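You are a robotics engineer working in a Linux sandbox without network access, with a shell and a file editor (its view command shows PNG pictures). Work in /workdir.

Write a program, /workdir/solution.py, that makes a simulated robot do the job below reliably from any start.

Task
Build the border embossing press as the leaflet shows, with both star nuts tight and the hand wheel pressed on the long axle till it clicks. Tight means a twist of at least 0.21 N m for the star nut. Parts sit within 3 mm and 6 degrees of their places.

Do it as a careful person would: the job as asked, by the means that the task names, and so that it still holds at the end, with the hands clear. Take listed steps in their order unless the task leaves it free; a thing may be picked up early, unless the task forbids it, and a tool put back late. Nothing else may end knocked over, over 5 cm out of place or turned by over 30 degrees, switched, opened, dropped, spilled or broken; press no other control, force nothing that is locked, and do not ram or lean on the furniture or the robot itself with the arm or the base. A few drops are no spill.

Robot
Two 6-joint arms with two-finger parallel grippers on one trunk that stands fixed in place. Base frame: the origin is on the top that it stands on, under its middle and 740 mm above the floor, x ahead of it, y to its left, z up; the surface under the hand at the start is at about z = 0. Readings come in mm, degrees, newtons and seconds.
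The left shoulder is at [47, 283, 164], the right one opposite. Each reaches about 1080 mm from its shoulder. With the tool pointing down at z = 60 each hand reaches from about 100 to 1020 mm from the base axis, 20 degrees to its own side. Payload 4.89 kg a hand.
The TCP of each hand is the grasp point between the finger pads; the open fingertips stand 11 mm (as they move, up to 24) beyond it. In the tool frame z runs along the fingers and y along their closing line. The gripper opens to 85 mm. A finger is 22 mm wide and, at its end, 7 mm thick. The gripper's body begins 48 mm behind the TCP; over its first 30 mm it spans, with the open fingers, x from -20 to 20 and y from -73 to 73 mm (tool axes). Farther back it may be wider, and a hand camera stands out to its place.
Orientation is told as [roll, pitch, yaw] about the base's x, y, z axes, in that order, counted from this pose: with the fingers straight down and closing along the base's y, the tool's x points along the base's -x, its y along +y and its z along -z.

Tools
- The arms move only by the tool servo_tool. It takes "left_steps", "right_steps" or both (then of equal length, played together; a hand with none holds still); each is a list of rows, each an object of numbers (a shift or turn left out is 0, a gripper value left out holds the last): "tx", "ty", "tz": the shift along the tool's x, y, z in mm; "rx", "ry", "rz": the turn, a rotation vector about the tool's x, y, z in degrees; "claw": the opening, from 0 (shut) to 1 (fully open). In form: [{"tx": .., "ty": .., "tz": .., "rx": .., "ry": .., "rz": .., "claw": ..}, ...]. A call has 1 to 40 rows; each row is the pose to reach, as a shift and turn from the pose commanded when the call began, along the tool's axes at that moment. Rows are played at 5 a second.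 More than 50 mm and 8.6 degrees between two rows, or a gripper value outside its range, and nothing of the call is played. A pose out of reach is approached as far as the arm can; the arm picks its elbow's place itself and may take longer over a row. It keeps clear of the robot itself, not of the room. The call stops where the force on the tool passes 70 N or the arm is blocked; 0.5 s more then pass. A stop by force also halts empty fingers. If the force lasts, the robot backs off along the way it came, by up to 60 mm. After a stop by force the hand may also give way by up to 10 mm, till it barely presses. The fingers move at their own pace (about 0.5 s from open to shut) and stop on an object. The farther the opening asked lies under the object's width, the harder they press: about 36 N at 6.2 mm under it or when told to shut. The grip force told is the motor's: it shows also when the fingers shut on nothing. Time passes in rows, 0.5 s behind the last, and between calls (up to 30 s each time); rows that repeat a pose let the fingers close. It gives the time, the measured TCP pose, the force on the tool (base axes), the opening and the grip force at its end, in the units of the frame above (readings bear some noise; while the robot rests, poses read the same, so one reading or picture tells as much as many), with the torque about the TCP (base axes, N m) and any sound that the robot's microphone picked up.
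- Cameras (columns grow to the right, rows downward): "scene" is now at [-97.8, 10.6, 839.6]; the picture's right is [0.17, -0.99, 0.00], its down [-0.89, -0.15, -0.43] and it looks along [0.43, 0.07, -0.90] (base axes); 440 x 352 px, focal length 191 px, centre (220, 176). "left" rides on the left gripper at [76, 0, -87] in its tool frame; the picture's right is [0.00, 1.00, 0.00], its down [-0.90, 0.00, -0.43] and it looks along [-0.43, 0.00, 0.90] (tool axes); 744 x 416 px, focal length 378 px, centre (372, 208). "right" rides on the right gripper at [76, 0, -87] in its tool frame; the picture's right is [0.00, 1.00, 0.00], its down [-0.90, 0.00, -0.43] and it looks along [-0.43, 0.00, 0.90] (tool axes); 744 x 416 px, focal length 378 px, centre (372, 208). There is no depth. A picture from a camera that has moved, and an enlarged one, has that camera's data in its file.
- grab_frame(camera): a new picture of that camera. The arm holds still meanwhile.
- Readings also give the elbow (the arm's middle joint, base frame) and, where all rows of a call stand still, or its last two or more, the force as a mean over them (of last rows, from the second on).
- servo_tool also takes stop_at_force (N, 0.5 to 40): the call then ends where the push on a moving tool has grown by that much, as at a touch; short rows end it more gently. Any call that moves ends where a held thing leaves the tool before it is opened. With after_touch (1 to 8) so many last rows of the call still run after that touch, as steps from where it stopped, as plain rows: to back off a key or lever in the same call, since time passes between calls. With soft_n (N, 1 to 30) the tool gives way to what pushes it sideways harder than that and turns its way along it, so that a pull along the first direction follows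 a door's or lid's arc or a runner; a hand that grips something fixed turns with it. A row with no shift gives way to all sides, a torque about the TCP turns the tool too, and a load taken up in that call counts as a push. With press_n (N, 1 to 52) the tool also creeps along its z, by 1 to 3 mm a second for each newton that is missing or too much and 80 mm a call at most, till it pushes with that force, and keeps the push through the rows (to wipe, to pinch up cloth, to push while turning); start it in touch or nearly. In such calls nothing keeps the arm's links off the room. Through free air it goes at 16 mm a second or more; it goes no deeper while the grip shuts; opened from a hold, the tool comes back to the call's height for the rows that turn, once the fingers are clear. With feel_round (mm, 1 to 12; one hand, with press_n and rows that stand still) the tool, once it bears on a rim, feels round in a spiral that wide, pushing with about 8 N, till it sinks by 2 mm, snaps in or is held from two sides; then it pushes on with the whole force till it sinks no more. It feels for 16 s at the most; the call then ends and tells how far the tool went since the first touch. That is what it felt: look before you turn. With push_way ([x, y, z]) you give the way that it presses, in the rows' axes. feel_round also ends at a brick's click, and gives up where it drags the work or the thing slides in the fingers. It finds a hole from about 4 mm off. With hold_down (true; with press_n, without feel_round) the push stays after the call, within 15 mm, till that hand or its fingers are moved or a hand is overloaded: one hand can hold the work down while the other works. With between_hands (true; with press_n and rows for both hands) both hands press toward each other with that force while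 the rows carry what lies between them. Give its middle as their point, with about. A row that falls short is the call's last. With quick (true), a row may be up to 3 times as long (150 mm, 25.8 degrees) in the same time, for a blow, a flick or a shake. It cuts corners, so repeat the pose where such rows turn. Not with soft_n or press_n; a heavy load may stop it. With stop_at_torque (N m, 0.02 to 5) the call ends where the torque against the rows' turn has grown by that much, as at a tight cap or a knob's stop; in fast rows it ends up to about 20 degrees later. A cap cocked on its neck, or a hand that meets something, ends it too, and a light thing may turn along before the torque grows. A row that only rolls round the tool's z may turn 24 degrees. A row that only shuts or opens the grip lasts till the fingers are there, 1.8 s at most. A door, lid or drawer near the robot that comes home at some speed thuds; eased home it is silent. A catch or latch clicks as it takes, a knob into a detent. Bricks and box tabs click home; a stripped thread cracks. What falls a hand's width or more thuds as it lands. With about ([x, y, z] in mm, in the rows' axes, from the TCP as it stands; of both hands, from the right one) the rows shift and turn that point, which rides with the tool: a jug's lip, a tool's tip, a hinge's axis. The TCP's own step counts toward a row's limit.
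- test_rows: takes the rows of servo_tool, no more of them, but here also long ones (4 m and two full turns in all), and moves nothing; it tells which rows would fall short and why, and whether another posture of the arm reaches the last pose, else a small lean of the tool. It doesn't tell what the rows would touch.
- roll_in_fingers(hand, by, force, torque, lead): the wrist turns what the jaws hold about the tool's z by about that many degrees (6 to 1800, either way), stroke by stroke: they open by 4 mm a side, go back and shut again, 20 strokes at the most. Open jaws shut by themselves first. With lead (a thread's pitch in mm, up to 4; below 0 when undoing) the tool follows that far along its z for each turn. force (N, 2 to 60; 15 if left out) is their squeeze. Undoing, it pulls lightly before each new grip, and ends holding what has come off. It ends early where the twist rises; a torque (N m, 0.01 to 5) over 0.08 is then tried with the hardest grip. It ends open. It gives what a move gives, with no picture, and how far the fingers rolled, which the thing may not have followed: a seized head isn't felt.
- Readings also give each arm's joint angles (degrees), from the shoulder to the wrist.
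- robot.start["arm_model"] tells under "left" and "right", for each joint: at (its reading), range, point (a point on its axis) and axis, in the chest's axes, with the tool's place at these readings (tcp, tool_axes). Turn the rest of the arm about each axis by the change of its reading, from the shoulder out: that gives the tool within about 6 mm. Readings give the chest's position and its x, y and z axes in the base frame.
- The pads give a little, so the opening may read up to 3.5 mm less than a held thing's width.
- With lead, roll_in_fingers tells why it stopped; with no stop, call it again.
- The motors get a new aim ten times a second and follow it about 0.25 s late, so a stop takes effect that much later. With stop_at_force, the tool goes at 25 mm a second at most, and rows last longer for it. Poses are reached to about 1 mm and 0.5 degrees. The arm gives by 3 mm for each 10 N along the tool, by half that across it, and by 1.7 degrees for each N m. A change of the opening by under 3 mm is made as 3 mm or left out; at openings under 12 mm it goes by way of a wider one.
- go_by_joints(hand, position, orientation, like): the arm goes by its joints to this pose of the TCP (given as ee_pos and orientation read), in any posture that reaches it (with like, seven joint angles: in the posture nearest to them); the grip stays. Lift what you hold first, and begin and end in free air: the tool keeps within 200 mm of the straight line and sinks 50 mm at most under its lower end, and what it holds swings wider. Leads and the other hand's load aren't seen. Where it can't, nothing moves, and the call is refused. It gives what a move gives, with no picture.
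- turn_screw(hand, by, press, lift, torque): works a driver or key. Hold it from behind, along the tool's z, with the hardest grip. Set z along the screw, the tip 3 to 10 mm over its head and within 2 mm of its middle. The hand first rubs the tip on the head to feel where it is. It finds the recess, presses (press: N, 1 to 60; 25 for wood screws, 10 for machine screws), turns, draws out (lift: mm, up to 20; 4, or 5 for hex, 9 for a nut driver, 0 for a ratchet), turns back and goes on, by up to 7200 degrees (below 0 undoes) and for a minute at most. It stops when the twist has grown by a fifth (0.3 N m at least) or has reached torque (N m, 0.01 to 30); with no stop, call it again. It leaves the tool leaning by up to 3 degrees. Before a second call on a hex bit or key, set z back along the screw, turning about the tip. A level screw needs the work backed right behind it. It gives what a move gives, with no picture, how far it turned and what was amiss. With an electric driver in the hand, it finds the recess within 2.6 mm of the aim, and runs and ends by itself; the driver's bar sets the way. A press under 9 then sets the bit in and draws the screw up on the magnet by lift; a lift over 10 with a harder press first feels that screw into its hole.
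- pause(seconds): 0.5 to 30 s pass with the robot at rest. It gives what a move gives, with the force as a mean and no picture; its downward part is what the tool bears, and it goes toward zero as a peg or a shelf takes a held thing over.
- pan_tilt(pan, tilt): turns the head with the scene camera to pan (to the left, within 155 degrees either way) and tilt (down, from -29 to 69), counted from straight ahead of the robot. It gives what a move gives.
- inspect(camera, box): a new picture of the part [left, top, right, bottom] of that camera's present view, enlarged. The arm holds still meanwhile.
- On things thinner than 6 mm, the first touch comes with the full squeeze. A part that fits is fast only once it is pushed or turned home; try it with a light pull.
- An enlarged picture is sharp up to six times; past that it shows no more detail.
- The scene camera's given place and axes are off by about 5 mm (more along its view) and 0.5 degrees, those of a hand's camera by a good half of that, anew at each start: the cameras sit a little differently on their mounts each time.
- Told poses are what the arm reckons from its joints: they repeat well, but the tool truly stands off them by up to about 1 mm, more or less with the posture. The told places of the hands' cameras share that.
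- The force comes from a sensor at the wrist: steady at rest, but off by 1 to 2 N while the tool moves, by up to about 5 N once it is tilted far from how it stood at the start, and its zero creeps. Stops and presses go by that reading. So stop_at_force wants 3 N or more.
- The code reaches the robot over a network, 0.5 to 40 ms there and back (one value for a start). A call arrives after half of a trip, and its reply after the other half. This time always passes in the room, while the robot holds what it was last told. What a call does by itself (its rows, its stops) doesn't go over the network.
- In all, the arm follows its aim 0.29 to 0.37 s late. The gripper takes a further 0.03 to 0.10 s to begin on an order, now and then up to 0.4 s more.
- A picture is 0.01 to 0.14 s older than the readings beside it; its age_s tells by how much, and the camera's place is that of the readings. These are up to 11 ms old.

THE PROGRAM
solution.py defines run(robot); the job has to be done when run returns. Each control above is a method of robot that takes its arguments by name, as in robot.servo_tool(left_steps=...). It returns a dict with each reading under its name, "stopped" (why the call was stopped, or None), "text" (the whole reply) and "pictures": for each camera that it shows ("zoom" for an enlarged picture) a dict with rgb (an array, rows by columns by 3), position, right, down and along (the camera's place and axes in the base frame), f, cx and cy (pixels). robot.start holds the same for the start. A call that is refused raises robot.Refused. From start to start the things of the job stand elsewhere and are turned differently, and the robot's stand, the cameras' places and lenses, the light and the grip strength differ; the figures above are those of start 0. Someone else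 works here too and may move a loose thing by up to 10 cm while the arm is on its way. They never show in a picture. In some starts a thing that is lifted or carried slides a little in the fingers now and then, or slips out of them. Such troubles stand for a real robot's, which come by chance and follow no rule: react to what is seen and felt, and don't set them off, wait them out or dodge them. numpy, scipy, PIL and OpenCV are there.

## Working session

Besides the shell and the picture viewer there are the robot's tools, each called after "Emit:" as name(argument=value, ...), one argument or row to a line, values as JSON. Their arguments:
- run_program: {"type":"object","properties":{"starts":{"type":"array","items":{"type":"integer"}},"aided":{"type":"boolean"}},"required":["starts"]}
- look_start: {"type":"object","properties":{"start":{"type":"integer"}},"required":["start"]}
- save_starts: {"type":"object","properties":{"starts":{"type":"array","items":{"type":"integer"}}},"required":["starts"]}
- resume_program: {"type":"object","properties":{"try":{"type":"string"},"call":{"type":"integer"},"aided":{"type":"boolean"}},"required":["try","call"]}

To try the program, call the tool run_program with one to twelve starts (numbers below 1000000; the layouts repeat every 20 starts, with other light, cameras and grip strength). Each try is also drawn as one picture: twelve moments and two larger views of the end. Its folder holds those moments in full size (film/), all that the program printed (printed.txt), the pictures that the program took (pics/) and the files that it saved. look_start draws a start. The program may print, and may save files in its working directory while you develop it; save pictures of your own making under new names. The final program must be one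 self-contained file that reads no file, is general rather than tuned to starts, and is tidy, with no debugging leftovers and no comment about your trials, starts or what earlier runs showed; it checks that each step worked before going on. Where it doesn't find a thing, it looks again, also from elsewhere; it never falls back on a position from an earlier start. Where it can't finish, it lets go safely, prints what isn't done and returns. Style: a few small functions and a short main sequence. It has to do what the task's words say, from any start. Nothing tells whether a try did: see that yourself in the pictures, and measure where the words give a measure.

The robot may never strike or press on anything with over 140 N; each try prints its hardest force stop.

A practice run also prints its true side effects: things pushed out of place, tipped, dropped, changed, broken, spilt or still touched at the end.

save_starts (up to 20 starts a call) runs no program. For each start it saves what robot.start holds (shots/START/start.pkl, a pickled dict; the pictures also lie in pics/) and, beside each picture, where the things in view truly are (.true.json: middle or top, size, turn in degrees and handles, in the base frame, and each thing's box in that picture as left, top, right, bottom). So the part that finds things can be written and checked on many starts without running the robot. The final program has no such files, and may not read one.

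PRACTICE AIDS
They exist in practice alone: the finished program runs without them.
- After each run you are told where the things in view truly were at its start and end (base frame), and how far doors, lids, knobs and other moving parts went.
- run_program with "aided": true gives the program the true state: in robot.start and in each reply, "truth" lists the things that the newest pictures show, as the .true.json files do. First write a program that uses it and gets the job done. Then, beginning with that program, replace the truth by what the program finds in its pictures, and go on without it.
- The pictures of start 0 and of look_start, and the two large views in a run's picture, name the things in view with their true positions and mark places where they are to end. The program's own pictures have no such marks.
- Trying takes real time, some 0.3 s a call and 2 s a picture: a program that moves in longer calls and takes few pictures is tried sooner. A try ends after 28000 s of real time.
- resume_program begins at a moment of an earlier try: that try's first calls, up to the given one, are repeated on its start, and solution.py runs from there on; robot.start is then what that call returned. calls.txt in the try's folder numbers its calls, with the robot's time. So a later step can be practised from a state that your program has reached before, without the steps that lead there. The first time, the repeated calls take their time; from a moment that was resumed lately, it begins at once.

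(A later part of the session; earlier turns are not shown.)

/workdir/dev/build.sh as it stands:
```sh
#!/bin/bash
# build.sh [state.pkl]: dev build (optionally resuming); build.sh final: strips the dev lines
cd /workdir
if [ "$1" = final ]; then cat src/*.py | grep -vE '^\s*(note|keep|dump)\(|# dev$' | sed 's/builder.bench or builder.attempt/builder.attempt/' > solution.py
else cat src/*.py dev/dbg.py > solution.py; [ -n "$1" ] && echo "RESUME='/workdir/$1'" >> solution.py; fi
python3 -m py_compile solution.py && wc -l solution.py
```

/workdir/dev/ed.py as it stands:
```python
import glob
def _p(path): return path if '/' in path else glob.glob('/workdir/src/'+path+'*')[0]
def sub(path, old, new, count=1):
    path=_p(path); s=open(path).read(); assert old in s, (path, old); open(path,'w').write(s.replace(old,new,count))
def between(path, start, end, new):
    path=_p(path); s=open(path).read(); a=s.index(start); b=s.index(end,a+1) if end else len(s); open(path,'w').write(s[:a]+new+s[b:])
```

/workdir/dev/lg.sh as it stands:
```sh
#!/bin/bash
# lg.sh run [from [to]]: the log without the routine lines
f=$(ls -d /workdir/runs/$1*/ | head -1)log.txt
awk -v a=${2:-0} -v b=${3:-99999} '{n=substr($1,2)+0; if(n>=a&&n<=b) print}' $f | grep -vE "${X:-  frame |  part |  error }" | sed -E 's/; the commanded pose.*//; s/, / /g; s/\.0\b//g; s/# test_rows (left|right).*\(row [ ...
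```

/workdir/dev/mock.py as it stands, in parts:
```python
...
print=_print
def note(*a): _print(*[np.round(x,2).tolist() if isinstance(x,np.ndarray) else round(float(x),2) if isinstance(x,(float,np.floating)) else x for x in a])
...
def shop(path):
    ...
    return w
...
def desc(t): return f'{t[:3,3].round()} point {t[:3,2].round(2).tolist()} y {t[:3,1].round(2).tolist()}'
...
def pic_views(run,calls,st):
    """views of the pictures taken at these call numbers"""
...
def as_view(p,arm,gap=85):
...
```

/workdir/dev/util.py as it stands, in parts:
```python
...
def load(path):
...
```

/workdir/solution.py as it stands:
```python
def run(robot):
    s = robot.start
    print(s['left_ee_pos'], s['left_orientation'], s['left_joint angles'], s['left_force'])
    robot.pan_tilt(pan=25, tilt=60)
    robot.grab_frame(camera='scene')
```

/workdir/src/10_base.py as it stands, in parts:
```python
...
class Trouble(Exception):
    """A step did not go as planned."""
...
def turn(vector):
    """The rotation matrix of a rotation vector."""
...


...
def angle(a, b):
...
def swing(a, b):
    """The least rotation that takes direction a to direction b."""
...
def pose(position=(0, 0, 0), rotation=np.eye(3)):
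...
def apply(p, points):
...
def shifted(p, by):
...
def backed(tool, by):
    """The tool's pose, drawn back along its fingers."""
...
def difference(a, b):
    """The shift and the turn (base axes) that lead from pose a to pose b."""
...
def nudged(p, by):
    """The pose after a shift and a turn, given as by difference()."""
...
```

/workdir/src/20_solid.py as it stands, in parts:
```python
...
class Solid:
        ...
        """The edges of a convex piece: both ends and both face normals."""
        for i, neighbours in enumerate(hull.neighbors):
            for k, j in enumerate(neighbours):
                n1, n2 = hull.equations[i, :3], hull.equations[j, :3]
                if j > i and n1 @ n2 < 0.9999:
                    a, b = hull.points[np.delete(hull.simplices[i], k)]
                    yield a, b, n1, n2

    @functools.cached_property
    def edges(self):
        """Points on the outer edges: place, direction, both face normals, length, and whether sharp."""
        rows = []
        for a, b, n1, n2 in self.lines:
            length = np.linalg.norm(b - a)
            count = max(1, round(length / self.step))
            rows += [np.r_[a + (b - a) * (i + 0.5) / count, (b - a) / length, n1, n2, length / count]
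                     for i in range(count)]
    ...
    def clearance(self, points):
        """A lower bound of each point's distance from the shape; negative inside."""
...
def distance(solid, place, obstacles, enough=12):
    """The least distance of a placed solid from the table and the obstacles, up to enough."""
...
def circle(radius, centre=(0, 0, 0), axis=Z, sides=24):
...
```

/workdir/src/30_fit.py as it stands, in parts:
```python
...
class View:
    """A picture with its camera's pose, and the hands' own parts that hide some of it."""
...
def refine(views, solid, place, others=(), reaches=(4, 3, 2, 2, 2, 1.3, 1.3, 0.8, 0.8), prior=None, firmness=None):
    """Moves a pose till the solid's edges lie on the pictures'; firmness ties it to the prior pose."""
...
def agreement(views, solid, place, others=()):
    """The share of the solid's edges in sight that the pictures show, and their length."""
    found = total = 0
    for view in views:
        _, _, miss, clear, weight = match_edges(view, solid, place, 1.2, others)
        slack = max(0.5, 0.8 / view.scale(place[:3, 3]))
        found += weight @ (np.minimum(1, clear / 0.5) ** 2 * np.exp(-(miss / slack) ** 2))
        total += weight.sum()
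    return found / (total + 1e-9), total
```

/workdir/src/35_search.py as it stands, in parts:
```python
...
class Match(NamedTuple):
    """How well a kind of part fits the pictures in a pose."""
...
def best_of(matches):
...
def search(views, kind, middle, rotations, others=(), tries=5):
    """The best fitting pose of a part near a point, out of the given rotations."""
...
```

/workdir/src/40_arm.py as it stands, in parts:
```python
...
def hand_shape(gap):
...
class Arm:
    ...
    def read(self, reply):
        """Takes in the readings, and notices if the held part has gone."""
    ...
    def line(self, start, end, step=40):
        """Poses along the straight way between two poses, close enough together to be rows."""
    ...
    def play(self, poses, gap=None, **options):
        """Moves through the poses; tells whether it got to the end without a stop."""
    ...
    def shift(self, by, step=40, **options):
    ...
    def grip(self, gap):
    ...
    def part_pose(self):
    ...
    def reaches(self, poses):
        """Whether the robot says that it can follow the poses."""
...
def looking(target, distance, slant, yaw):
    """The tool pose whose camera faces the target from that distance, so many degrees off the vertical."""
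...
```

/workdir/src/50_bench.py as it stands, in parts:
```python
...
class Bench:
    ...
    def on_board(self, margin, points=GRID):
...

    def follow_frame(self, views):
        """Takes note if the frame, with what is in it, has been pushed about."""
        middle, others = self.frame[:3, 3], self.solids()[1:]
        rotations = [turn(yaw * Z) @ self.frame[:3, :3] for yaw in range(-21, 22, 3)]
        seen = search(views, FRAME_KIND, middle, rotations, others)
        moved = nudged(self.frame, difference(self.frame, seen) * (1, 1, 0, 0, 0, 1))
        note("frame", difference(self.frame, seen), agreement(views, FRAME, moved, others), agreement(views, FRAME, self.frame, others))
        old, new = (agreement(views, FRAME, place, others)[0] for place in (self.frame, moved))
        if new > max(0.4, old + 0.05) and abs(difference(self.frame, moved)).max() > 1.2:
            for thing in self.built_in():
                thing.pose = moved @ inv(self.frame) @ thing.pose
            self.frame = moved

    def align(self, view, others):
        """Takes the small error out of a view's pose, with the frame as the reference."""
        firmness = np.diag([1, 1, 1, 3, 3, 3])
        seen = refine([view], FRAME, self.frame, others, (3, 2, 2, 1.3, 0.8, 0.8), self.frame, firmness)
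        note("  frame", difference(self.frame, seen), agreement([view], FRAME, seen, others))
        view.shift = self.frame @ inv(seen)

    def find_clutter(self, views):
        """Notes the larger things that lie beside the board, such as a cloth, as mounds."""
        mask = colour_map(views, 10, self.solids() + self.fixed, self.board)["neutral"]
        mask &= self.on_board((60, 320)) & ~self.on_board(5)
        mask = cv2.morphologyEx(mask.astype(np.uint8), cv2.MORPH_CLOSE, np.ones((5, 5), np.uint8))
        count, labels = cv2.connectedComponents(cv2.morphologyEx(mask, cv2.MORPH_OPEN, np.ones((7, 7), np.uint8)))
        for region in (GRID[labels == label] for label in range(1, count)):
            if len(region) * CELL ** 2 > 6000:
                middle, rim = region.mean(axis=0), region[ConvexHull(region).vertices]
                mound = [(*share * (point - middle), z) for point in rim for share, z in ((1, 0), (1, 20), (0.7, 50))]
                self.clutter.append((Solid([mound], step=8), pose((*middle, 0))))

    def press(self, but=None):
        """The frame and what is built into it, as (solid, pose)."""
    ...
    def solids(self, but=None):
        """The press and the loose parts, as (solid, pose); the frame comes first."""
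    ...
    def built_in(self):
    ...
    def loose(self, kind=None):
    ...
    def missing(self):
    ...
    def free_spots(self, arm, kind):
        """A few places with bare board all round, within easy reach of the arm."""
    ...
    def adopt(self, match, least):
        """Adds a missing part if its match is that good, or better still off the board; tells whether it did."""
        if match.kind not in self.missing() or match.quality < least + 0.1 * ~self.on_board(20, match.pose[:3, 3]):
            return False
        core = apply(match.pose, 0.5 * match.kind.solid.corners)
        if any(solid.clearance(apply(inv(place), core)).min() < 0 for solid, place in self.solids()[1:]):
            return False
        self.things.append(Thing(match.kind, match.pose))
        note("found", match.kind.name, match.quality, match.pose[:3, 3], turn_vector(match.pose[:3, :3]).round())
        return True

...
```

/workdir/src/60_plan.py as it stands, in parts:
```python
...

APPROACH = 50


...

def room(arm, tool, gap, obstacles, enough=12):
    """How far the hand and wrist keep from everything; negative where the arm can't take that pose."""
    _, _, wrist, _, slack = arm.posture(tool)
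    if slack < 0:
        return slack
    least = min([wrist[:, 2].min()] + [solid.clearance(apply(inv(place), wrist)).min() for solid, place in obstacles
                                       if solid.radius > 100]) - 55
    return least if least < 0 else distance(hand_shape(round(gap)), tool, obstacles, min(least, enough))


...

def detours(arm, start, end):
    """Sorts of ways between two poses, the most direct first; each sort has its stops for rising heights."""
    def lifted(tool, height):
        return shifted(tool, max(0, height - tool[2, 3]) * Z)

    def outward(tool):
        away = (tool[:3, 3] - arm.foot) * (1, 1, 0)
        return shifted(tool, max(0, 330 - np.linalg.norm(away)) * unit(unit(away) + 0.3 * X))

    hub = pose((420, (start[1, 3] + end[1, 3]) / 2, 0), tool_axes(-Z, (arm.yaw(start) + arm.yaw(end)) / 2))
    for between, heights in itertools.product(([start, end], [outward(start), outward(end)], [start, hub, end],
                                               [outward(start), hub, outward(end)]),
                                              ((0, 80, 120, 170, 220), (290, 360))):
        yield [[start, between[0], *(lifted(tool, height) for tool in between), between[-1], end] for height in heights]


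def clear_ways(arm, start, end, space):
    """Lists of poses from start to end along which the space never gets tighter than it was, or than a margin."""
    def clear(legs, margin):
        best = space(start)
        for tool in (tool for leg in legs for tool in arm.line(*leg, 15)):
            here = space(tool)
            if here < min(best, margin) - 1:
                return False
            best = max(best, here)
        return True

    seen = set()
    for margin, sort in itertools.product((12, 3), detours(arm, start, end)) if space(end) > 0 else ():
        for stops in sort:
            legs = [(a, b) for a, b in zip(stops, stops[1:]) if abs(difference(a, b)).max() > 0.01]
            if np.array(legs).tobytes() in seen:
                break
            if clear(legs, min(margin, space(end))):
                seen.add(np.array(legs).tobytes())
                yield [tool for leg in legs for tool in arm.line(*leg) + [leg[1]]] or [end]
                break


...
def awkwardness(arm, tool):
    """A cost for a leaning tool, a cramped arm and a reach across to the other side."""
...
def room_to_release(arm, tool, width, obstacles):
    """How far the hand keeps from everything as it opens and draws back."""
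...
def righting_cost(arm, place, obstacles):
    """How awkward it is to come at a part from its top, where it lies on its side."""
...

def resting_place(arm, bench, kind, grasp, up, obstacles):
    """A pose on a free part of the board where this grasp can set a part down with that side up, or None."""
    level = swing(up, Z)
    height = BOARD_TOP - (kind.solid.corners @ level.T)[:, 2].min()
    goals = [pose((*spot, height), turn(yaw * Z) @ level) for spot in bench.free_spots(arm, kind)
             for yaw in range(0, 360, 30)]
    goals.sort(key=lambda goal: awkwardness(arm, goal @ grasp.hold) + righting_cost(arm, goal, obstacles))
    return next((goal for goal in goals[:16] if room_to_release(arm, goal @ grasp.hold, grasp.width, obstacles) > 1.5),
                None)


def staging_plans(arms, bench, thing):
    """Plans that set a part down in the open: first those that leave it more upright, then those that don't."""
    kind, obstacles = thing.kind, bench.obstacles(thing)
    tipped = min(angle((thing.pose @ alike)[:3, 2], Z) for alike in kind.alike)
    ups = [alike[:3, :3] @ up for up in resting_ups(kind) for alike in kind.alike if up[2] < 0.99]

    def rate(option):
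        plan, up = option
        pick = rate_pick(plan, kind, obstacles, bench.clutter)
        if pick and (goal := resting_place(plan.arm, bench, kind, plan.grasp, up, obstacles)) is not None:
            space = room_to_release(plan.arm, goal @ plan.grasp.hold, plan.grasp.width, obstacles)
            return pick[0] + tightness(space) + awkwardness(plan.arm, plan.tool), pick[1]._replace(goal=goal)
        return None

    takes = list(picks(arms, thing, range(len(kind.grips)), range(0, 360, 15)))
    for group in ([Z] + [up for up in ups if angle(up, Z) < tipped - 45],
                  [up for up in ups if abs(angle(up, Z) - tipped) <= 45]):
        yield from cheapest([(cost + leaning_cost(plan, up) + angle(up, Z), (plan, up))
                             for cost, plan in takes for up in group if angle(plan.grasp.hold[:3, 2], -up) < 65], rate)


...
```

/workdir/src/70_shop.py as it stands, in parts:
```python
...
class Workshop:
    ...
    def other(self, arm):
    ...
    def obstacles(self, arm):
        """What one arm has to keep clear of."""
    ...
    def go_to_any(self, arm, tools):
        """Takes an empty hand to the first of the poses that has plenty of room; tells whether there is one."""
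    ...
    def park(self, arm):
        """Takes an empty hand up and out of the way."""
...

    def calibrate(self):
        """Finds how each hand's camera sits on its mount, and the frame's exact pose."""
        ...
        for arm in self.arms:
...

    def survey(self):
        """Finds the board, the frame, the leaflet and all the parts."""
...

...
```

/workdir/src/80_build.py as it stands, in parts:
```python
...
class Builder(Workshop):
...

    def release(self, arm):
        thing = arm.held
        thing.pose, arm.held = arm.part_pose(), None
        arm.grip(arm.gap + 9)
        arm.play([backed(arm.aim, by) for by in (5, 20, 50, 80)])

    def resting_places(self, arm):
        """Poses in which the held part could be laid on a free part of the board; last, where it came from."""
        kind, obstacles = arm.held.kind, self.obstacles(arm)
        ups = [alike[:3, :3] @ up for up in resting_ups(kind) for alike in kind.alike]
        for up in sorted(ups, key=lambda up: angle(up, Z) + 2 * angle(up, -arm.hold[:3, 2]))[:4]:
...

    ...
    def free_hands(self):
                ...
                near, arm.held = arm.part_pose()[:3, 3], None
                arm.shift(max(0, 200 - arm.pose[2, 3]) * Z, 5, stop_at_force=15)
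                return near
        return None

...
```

View /workdir/view/a.png

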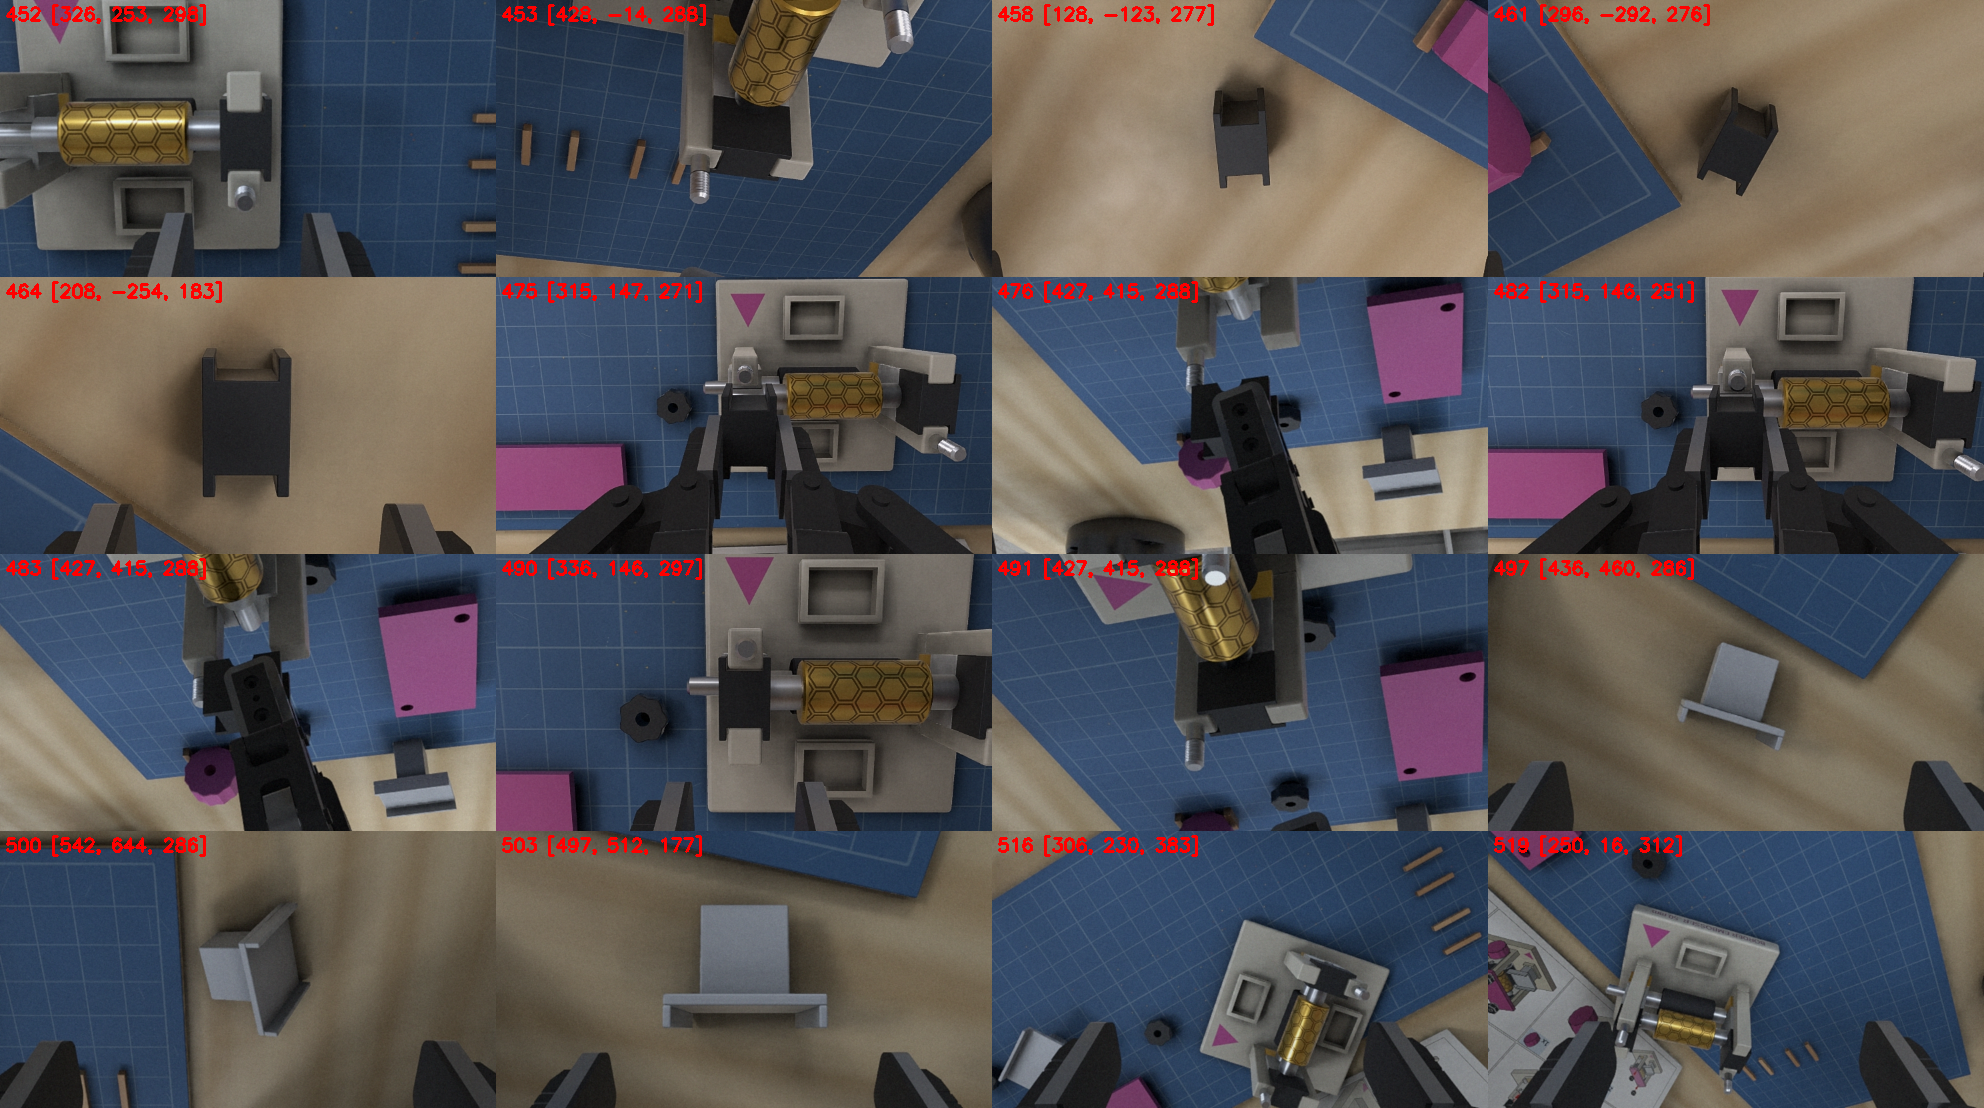

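```bash
cd /workdir; python3 - <<'E'
import glob,re,numpy as np,collections
seen={}
for f in sorted(glob.glob('/workdir/runs/0[234]*/log.txt')):
    n=int(f.split('start')[1].split('/')[0]); r=[]
    for l in open(f):
        m=re.match(r"\[(\d+)\] mount (\w+) (\d) (\[.*\]) frame (\[.*\])",l)
        if m:
            fr=np.array(eval(m[5])); tr=np.array([5+50*round((fr[0]-5)/50),50*round(fr[1]/50)]); r.append((int(m[3]),(fr[:2]-tr).round(1).tolist(),fr[3:].tolist(),tr.tolist()))
    if len(r)==2: seen[n]=r
for n in sorted(seen,key=lambda n:(seen[n][0][3][1],seen[n][0][3][0],n%20)): print(n,seen[n][0][3],*[x[:3] for x in seen[n]])
E
cat > /tmp/t.py <<'E'
exec(open('/workdir/dev/mock.py').read())
w=shop('042_start127/state_1.pkl'); b=w.bench; arm=w.arms[1]; mid=b.frame[:3,3]+50*Z
print(b.frame[:3,3],arm.foot)
for slant in (0,20,35,45):
    print(slant,[(yaw,int(room(arm,looking(mid,330,slant,yaw),85,w.obstacles(arm),25))) for yaw in range(-150,181,30)])
E
OMP_NUM_THREADS=1 python3 /tmp/t.py; W=170 X='zzz' dev/lg.sh 042_start127 20 40
```

```text
33 [405, -100] (4, [-0.1, 0.0], [0.1, 0.0, 0.1]) (4, [-0.2, 0.4], [0.1, 0.1, 0.3])
93 [405, -100] (4, [-0.1, -0.6], [-0.1, -0.0, 0.1]) (4, [0.2, -0.5], [-0.1, -0.1, 0.1])
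1 [355, 0] (4, [-0.2, -0.1], [-0.1, 0.1, -0.0]) (4, [-0.4, -0.1], [-0.1, 0.0, -0.1])
21 [355, 0] (4, [-1.3, 0.6], [0.1, 0.1, 0.1]) (4, [-0.9, 0.9], [0.1, 0.1, 0.1])
41 [355, 0] (4, [-0.4, 1.1], [0.1, 0.0, 0.0]) (4, [0.1, 0.5], [0.0, -0.1, 0.5])
61 [355, 0] (4, [-0.3, 0.4], [-0.0, -0.0, -0.2]) (4, [-0.6, -0.7], [-0.1, 0.1, -0.2])
24 [405, 0] (4, [-0.4, -0.6], [-0.1, 0.1, -0.1]) (4, [-0.4, 0.0], [0.0, 0.1, 0.0])
64 [405, 0] (4, [0.0, -0.2], [-0.1, -0.0, -0.0]) (4, [0.7, -0.8], [-0.1, -0.1, 0.1])
104 [405, 0] (4, [-0.6, -0.6], [-0.1, 0.0, -0.1]) (4, [-0.1, -0.8], [-0.1, -0.0, 0.1])
25 [405, 0] (4, [0.5, 0.2], [0.0, -0.0, 0.1]) (4, [0.7, 0.4], [0.1, -0.0, 0.1])
45 [405, 0] (4, [-0.2, 0.5], [0.1, 0.0, -0.1]) (4, [-0.7, 0.9], [0.1, 0.0, 0.1])
85 [405, 0] (4, [1.0, -0.0], [-0.1, -0.1, -0.1]) (4, [-0.3, 1.0], [0.1, -0.0, 0.0])
20 [355, 50] (4, [-0.1, 0.4], [-0.0, -0.0, 0.1]) (4, [0.5, -0.7], [0.0, -0.1, 0.2])
60 [355, 50] (4, [-0.4, 0.8], [0.1, 0.1, 0.2]) (4, [-0.5, -0.3], [0.0, 0.1, 0.1])
100 [355, 50] (4, [0.2, -0.5], [-0.0, 0.0, 0.3]) (4, [1.5, -0.7], [-0.1, -0.2, 0.1])
2 [355, 50] (4, [1.0, -1.1], [-0.1, -0.1, 0.0]) (4, [-0.1, 0.0], [0.0, 0.0, -0.1])
22 [355, 50] (4, [0.5, -0.3], [-0.0, -0.1, -0.1]) (4, [-0.1, -0.5], [-0.1, 0.0, -0.1])
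42 [355, 50] (4, [-0.7, 0.2], [0.1, 0.1, -0.2]) (4, [-0.7, 0.6], [0.1, 0.2, 0.2])
102 [355, 50] (4, [0.0, 0.1], [-0.0, -0.1, -0.1]) (4, [0.2, 0.2], [0.1, -0.0, 0.0])
26 [405, 50] (4, [0.5, 0.2], [0.0, -0.0, -0.1]) (4, [1.2, -0.3], [0.1, -0.1, -0.0])
46 [405, 50] (4, [-0.1, -0.2], [-0.1, 0.0, -0.0]) (4, [-0.2, -0.7], [0.4, 0.0, 0.6])
66 [405, 50] (4, [0.1, 1.0], [-0.0, -0.1, 0.1]) (4, [0.1, -0.1], [0.0, 0.0, 0.1])
106 [405, 50] (4, [-0.6, -0.1], [-0.0, 0.1, 0.1]) (4, [-0.1, -0.2], [0.1, 0.1, 0.1])
29 [405, 50] (4, [-0.2, -1.0], [-0.1, -0.1, -0.0]) (4, [0.0, -1.6], [-0.2, -0.0, 0.0])
69 [405, 50] (4, [-0.3, -1.1], [-0.1, 0.0, 0.2]) (4, [-0.5, -0.4], [-0.0, 0.0, 0.0])
109 [405, 50] (4, [-0.3, -0.1], [0.0, -0.1, -0.0]) (4, [-0.2, -0.5], [-0.0, -0.0, 0.2])
32 [405, 50] (4, [-0.3, 0.2], [0.0, 0.1, -0.1]) (4, [-0.9, 0.9], [0.0, 0.0, 0.2])
52 [405, 50] (4, [-0.3, -0.8], [-0.1, -0.0, 0.1]) (4, [0.3, -0.3], [-0.0, -0.0, 0.1])
72 [405, 50] (4, [-0.2, 1.0], [0.0, -0.0, 0.0]) (4, [-0.1, 0.3], [0.0, -0.0, -0.0])
112 [405, 50] (4, [0.8, -0.1], [-0.0, -0.1, -0.0]) (4, [0.0, 0.1], [0.0, 0.1, -0.0])
36 [405, 50] (4, [0.4, 0.1], [-0.0, -0.0, 0.1]) (4, [0.5, 0.4], [0.1, -0.0, -0.0])
96 [405, 50] (4, [0.2, 0.6], [0.0, 0.0, -0.0]) (4, [0.4, 0.2], [0.1, -0.0, 0.0])
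37 [405, 50] (4, [0.4, -0.1], [-0.1, -0.1, -0.0]) (4, [-0.2, -0.5], [-0.0, -0.0, 0.4])
117 [405, 50] (4, [0.1, 0.1], [0.0, 0.0, -0.0]) (4, [-0.3, -0.1], [0.1, 0.1, -0.0])
38 [405, 50] (4, [0.1, -0.5], [-0.1, -0.1, 0.1]) (4, [0.4, 0.1], [0.0, -0.0, 0.0])
98 [405, 50] (4, [-0.7, 0.5], [-0.1, 0.0, -0.0]) (4, [-0.1, -0.1], [0.0, 0.1, -0.0])
23 [405, 100] (4, [0.4, 0.8], [0.1, 0.0, -0.1]) (4, [0.4, 0.6], [0.1, 0.0, -0.1])
43 [405, 100] (4, [-0.4, -0.2], [-0.1, 0.1, -0.1]) (4, [0.0, -0.7], [-0.1, -0.0, -0.2])
83 [405, 100] (4, [1.0, 0.2], [0.0, -0.1, -0.1]) (4, [-0.8, 0.3], [0.0, 0.0, 0.2])
31 [405, 100] (4, [-0.3, 0.1], [-0.0, 0.0, 0.1]) (4, [-0.1, -0.1], [0.0, -0.0, 0.0])
111 [405, 100] (4, [0.0, 1.0], [0.1, 0.1, -0.1]) (4, [-0.7, 1.0], [0.1, 0.1, 0.1])
34 [405, 100] (4, [-0.3, 0.0], [0.1, -0.0, 0.0]) (4, [0.3, 0.1], [0.1, -0.0, 0.1])
114 [405, 100] (4, [0.5, 0.3], [-0.0, -0.1, -0.1]) (4, [0.1, 0.2], [0.0, -0.0, -0.1])
15 [405, 100] (4, [-0.2, 0.8], [0.1, 0.1, -0.1]) (4, [0.0, -0.2], [0.1, 0.0, 0.2])
35 [405, 100] (4, [-0.5, 0.3], [0.0, 0.1, 0.1]) (4, [-0.3, 0.3], [0.1, 0.1, 0.2])
75 [405, 100] (4, [0.3, 0.1], [-0.1, -0.0, -0.2]) (4, [-0.5, -0.3], [-0.0, 0.1, 0.1])
39 [405, 100] (4, [-0.6, 0.5], [0.1, 0.2, 0.1]) (4, [-0.2, 0.2], [0.1, 0.0, -0.1])
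79 [405, 100] (4, [-1.0, 0.0], [-0.0, 0.1, -0.1]) (4, [0.0, 0.7], [0.1, 0.1, 0.1])
30 [355, 150] (4, [-0.6, 0.1], [0.0, 0.0, -0.1]) (3, [-0.7, 0.1], [0.1, 0.1, -0.1])
90 [355, 150] (4, [0.2, -0.9], [-0.1, -0.0, 0.1]) (3, [0.9, -1.2], [-0.0, 0.0, -0.1])
28 [405, 150] (4, [-0.5, 0.1], [-0.0, 0.0, 0.1]) (4, [0.3, 0.1], [0.0, -0.0, 0.1])
48 [405, 150] (4, [0.0, 0.3], [-0.0, 0.1, 0.1]) (4, [-0.5, 0.1], [0.1, 0.1, -0.0])
108 [405, 150] (4, [-0.1, 0.5], [0.0, 0.1, 0.1]) (4, [-0.8, 0.4], [0.1, 0.1, 0.0])
7 [355, 200] (4, [-0.3, 0.0], [0.0, -0.0, 0.2]) (2, [-0.3, -0.3], [0.0, 0.1, -0.1])
27 [355, 200] (4, [-0.1, 0.3], [-0.2, -0.0, -0.2]) (2, [0.9, 0.5], [0.2, -0.0, -0.1])
87 [355, 200] (4, [-0.2, -0.7], [-0.1, 0.1, 0.2]) (2, [1.1, -0.9], [-0.1, -0.0, -0.2])
127 [355, 200] (4, [-0.1, 0.1], [0.1, 0.0, 0.1]) (2, [0.5, 1.7], [0.3, 0.0, -0.1])
[355.2 200.9   9.1] [  60.  -419.9  164. ]
0 [(-150, 25), (-120, -6), (-90, 25), (-60, 25), (-30, 25), (0, 25), (30, -3), (60, -22), (90, -8), (120, -8), (150, -16), (180, 25)]
20 [(-150, 25), (-120, -7), (-90, 25), (-60, 25), (-30, -7), (0, 25), (30, 25), (60, 25), (90, 25), (120, 25), (150, 25), (180, 25)]
35 [(-150, 25), (-120, -8), (-90, 2), (-60, -59), (-30, -87), (0, -20), (30, 25), (60, 25), (90, 25), (120, 25), (150, 25), (180, 25)]
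45 [(-150, -45), (-120, -72), (-90, -56), (-60, -87), (-30, -133), (0, -52), (30, 25), (60, 25), (90, 25), (120, 25), (150, 25), (180, 16)]
[30] mount left 4 [-2.1 1.5 -0.2 0.3 0.3 -0] frame [354.9 200.1 9.2 0.1 0 0.1]
[38] mount right 2 [-0.4 -0.2 -3.8 0 0.1 0] frame [355.5 201.7 9 0.3 0 -0.1]
```

```bash
cd /workdir; python3 - <<'E'
exec(open('dev/ed.py').read())
between('60','def room(arm','def detours(','''def wrist_room(posture, obstacles):
    """How far the wrist keeps from the table and the large obstacles."""
    return min([posture.wrist[:, 2].min()] + [solid.clearance(apply(inv(place), posture.wrist)).min()
                                              for solid, place in obstacles if solid.radius > 100]) - 55


def room(arm, tool, gap, obstacles, enough=12):
    """How far the hand and wrist keep from everything; negative where the arm can't take that pose."""
    posture = arm.posture(tool)
    least = posture.slack if posture.slack < 0 else wrist_room(posture, obstacles)
    return least if least < 0 else distance(hand_shape(round(gap)), tool, obstacles, min(least, enough))


def spaces_at(arm, tool, gap, obstacles):
    """Up to 12 each: the arm's slack if that is used up, the wrist's room, and that of the hand with its load."""
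    posture, hand = arm.posture(tool), distance(hand_shape(round(gap)), tool, obstacles)
    if arm.held:
        hand = min(hand, distance(arm.held.kind.solid, tool @ inv(arm.hold), obstacles))
    return np.minimum(12, [posture.slack if posture.slack < 0 else 12, wrist_room(posture, obstacles), hand])


''')
between('60','def clear_ways(','@functools.cache','''def clear_ways(arm, start, end, spaces):
    """Lists of poses from start to end along which none of the spaces gets tighter than it was, or than a margin."""
    def clear(legs, margins):
        best = first
        for tool in (tool for leg in legs for tool in arm.line(*leg, 15)):
            here = spaces(tool)
            if np.any(here < np.minimum(best, margins) - 1):
                return False
            best = np.maximum(best, here)
        return True

    first, last, seen = spaces(start), spaces(end), set()
    for margin, sort in itertools.product((12, 3), detours(arm, start, end)) if last.min() > 0 else ():
        for stops in sort:
            legs = [(a, b) for a, b in zip(stops, stops[1:]) if abs(difference(a, b)).max() > 0.01]
            if np.array(legs).tobytes() in seen:
                break
            if clear(legs, np.minimum(margin, last)):
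                seen.add(np.array(legs).tobytes())
                yield [tool for leg in legs for tool in arm.line(*leg) + [leg[1]]] or [end]
                break


def route(arm, end, gap, obstacles, onward=()):
    """Poses that lead the hand and its load clear of everything to a pose, or None.

    The poses in onward have to be in reach from there.
    """
    ways = clear_ways(arm, arm.aim, end, lambda tool: spaces_at(arm, tool, gap, obstacles))
    return next((poses for poses in itertools.islice(ways, 4) if arm.reaches(poses + list(onward))), None)


''')
between('60','def resting_place(','def staging_plans(','''def resting_place(arm, bench, kind, grasp, up, obstacles):
    """A pose on a free part of the board where this grasp can set a part down with that side up, or None."""
    def is_roomy(tool):
        return (room_to_release(arm, tool, grasp.width, obstacles) > 1.5
                and room(arm, backed(tool, RETREAT), FULL_GAP, obstacles) > 8)

    level = swing(up, Z)
    height = BOARD_TOP - (kind.solid.corners @ level.T)[:, 2].min()
    goals = [pose((*spot, height), turn(yaw * Z) @ level) for spot in bench.free_spots(arm, kind)
             for yaw in range(0, 360, 30)]
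    goals.sort(key=lambda goal: awkwardness(arm, goal @ grasp.hold) + righting_cost(arm, goal, obstacles))
    return next((goal for goal in goals[:16] if is_roomy(goal @ grasp.hold)), None)


''')
sub('60','APPROACH = 50\n','APPROACH, RETREAT = 50, 80  # from how far the hand goes in for a part, and how far it draws back from one\n')
between('80','    def release(self, arm):','    def resting_places(','''    def release(self, arm):
        """Lets go and draws the hand back: off the part, and then on as far as there is room."""
        thing = arm.held
        thing.pose, arm.held = arm.part_pose(), None
        arm.grip(arm.gap + 9)
        way, obstacles = [backed(arm.aim, by) for by in (5, 20, 30, APPROACH, RETREAT)], self.obstacles(arm)
        arm.play(way[:3] + list(itertools.takewhile(lambda tool: room(arm, tool, arm.gap, obstacles) > 0, way[3:])))
        note("released", difference(way[-1], arm.aim)[:3]) if abs(difference(way[-1], arm.aim)).max() > 5 else None

''')
sub('80','''                arm.shift(max(0, 200 - arm.pose[2, 3]) * Z, 5, stop_at_force=15)
''','''                way = arm.line(arm.aim, shifted(arm.aim, max(0, 200 - arm.pose[2, 3]) * Z), 5)
                arm.play(list(itertools.takewhile(lambda tool: arm.posture(tool).slack > 0, way)), stop_at_force=15)
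''')
sub('50','''        """Adds a missing part if its match is that good, or better still off the board; tells whether it did."""
        if match.kind not in self.missing() or match.quality < least + 0.1 * ~self.on_board(20, match.pose[:3, 3]):''',
'''        """Adds a missing part if its match is that good, or better still far off the board; tells whether it did."""
        if match.kind not in self.missing() or match.quality < least + 0.1 * ~self.on_board(100, match.pose[:3, 3]):''')
between('70','    def calibrate(self):','    def survey(','''    def frame_views(self, arm):
        """Views of the frame with the hand held as differently as it comfortably can be."""
        def cost(tool):
            novelty = min([np.linalg.norm(difference(tool @ CAMERA, view.told)[3:]) for view in views] + [70])
            return 2 * awkwardness(arm, tool) - novelty

        middle, views = self.bench.frame[:3, 3] + 50 * Z, []
        self.park(self.other(arm))
        for slant in (38, 3, 38, 3, 38, 20):
            if self.go_to_any(arm, sorted((looking(middle, 330, slant, yaw) for yaw in range(-165, 181, 15)), key=cost)):
                views.append(arm.view(middle, 110))
        if len(views) < 2:
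            raise Trouble(f"the {arm.side} hand can't look at the frame")
        return views

    def calibrate(self):
        """Finds how each hand's camera sits on its mount, and the frame's exact pose."""
        frames = []
        for arm in self.arms:
            arm.lens.mount, frame = calibrate(self.frame_views(arm), self.bench.frame)
            frames.append(frame)
            note("mount", arm.side, 6, difference(np.eye(4), arm.lens.mount), "frame", difference(np.eye(4), frame))
        self.bench.frame = nudged(frames[0], difference(*frames) / 2)

''')
between('50','    def follow_frame(','    def find_clutter(','''    def follow_frame(self, views):
        """Takes note if the frame, with what is in it, has been moved."""
        def fit(place):
            place = nudged(self.frame, difference(self.frame, place) * (1, 1, 0, 0, 0, 1))
            contents = [(solid, place @ inv(self.frame) @ where) for solid, where in self.press()[1:]]
            return Match(agreement(views, FRAME, place, contents)[0], FRAME_KIND, place)

        old, middle = fit(self.frame), self.frame[:3, 3]
        rotations = [turn(yaw * Z) @ self.frame[:3, :3] for yaw in range(-45, 46, 3)]
        starts = [middle] if old.quality > 0.5 else [middle, *circle(65, middle, sides=6)]
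        new = best_of(fit(search(views, FRAME_KIND, start, rotations, self.press()[1:])) for start in starts)
        note("frame", difference(self.frame, new.pose), new.quality, old.quality)
        if new.quality > max(0.4, old.quality + 0.05) and abs(difference(self.frame, new.pose)).max() > 1.2:
            for thing in self.built_in():
                thing.pose = new.pose @ inv(self.frame) @ thing.pose
            self.frame = new.pose

    def align(self, views, others):
        """Takes the small errors out of the views' poses, with the frame as the reference."""
        firmness = np.diag([1, 1, 1, 3, 3, 3])
        for view in views:
            seen = refine([view], FRAME, self.frame, others, (3, 2, 2, 1.3, 0.8, 0.8), self.frame, firmness)
            note("  frame", difference(self.frame, seen), agreement([view], FRAME, seen, others))
            view.shift = self.frame @ inv(seen)
        if agreement(views, FRAME, self.frame, others)[0] < 0.45:
            raise Trouble("the frame is not where it has been")

''')
sub('80','''        for view in views:
            self.bench.align(view, others[1:] + [(kind.solid, guess)])
''','''        self.bench.align(views, others[1:] + [(kind.solid, guess)])
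''')
sub('80','''        for view in views:
            bench.align(view, bench.solids()[1:])
''','''        bench.align(views, bench.solids()[1:])
''')
E
grep -h "\] frame " runs/03[89]*/log.txt | awk '{print $(NF-3),$(NF-1)}' | tr -d '[,' | sort -n | head -5
cat > /tmp/t.py <<'E'
exec(open('/workdir/dev/mock.py').read())
w=shop('038_start87/state_8.pkl'); b=w.bench; w2=shop('042_start127/state_1.pkl')
t=[t for t in b.loose(TRAY) if t.pose[1,3]>300][0]
t0=time.time(); p=next(staging_plans(w.arms,b,t)); arm=p.arm; print(desc(p.goal@p.grasp.hold),time.time()-t0)
vs=[as_view(p,w2.arms[0]) for p in pic_views('041_start127',range(515,528),None)]; print(len(vs))
t0=time.time(); b.follow_frame(vs); print(b.frame[:3,3],time.time()-t0)
b.align(vs,b.solids()[1:])
for path in ('042_start127/state_1.pkl','038_start93/state_1.pkl','039_start100/state_1.pkl'):
    w=shop(path)
    for arm in w.arms:
        def view(*a): 
            v=View.__new__(View); v.told=arm.pose@CAMERA; return v
        def travel(poses,gap): arm.pose=arm.aim=poses[-1]
        arm.view=view; arm.travel=travel; arm.settle=lambda *a,**k:True
        t0=time.time(); vs=w.frame_views(arm); print(arm.side,[(round(angle(v.told[:3,2],-Z)),round(arm.yaw(v.told@inv(CAMERA)))) for v in vs],round(time.time()-t0,1))
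        arm.pose=arm.aim=pose((400,arm.sign*500,340),TOOL_DOWN)
E
OMP_NUM_THREADS=1 python3 /tmp/t.py
```

```text
0.6 0.58
0.62 0.57
0.62 0.59
0.64 0.41
0.64 0.63
[298.   7.  56.] point [0.75, -0.43, -0.5] y [0.5, 0.87, 0.0] 1.5274128913879395
4
frame [72.09, 25.38, 0.0, 0.0, -0.0, 41.38] 0.59 0.2
[427.5 224.6   9.2] 39.93070888519287
  frame [-0.1, 0.26, -0.09, 0.3, 0.14, 0.0] (np.float64(0.8260448355031544), np.float64(1290.0551439101189))
  frame [0.12, -0.48, 0.4, 0.14, 0.07, -0.01] (np.float64(0.7639611855204398), np.float64(1017.6545131627207))
  frame [0.0, -0.52, -0.27, 0.17, -0.02, -0.12] (np.float64(0.7803506434996111), np.float64(1104.6335000054448))
  frame [-1.68, 1.99, -1.75, 0.1, -0.14, 0.08] (np.float64(0.857208843518712), np.float64(1151.3431214508637))
left [(38, -15), (3, 60), (38, -90), (3, -150), (38, 120), (20, -45)] 0.3
right [(38, 75), (3, -45), (38, 150), (3, 15), (38, 105), (20, 45)] 0.3
left [(38, -75), (3, 45), (38, -150), (3, -15), (38, -30), (20, 105)] 0.3
right [(38, 30), (3, -45), (38, 105), (3, 165), (38, -105), (20, 0)] 0.2
left [(38, -30), (3, 45), (38, -105), (3, -165), (38, 105), (20, -60)] 0.3
right [(38, 45), (3, -45), (38, 120), (3, 180), (38, 0), (20, 75)] 0.3
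```

```bash
cd /workdir; dev/build.sh final >/dev/null; awk 'length>120{print FNR": "length": "$0}' solution.py; python3 - <<'E'
exec(open('dev/ed.py').read())
sub('70','''            if self.go_to_any(arm, sorted((looking(middle, 330, slant, yaw) for yaw in range(-165, 181, 15)), key=cost)):
''','''            tools = [looking(middle, 330, slant, yaw) for yaw in range(-165, 181, 15)]
            if self.go_to_any(arm, sorted(tools, key=cost)):
''')
E
dev/build.sh
```

```text
1573: 121:             if self.go_to_any(arm, sorted((looking(middle, 330, slant, yaw) for yaw in range(-165, 181, 15)), key=cost)):
2170 solution.py
```

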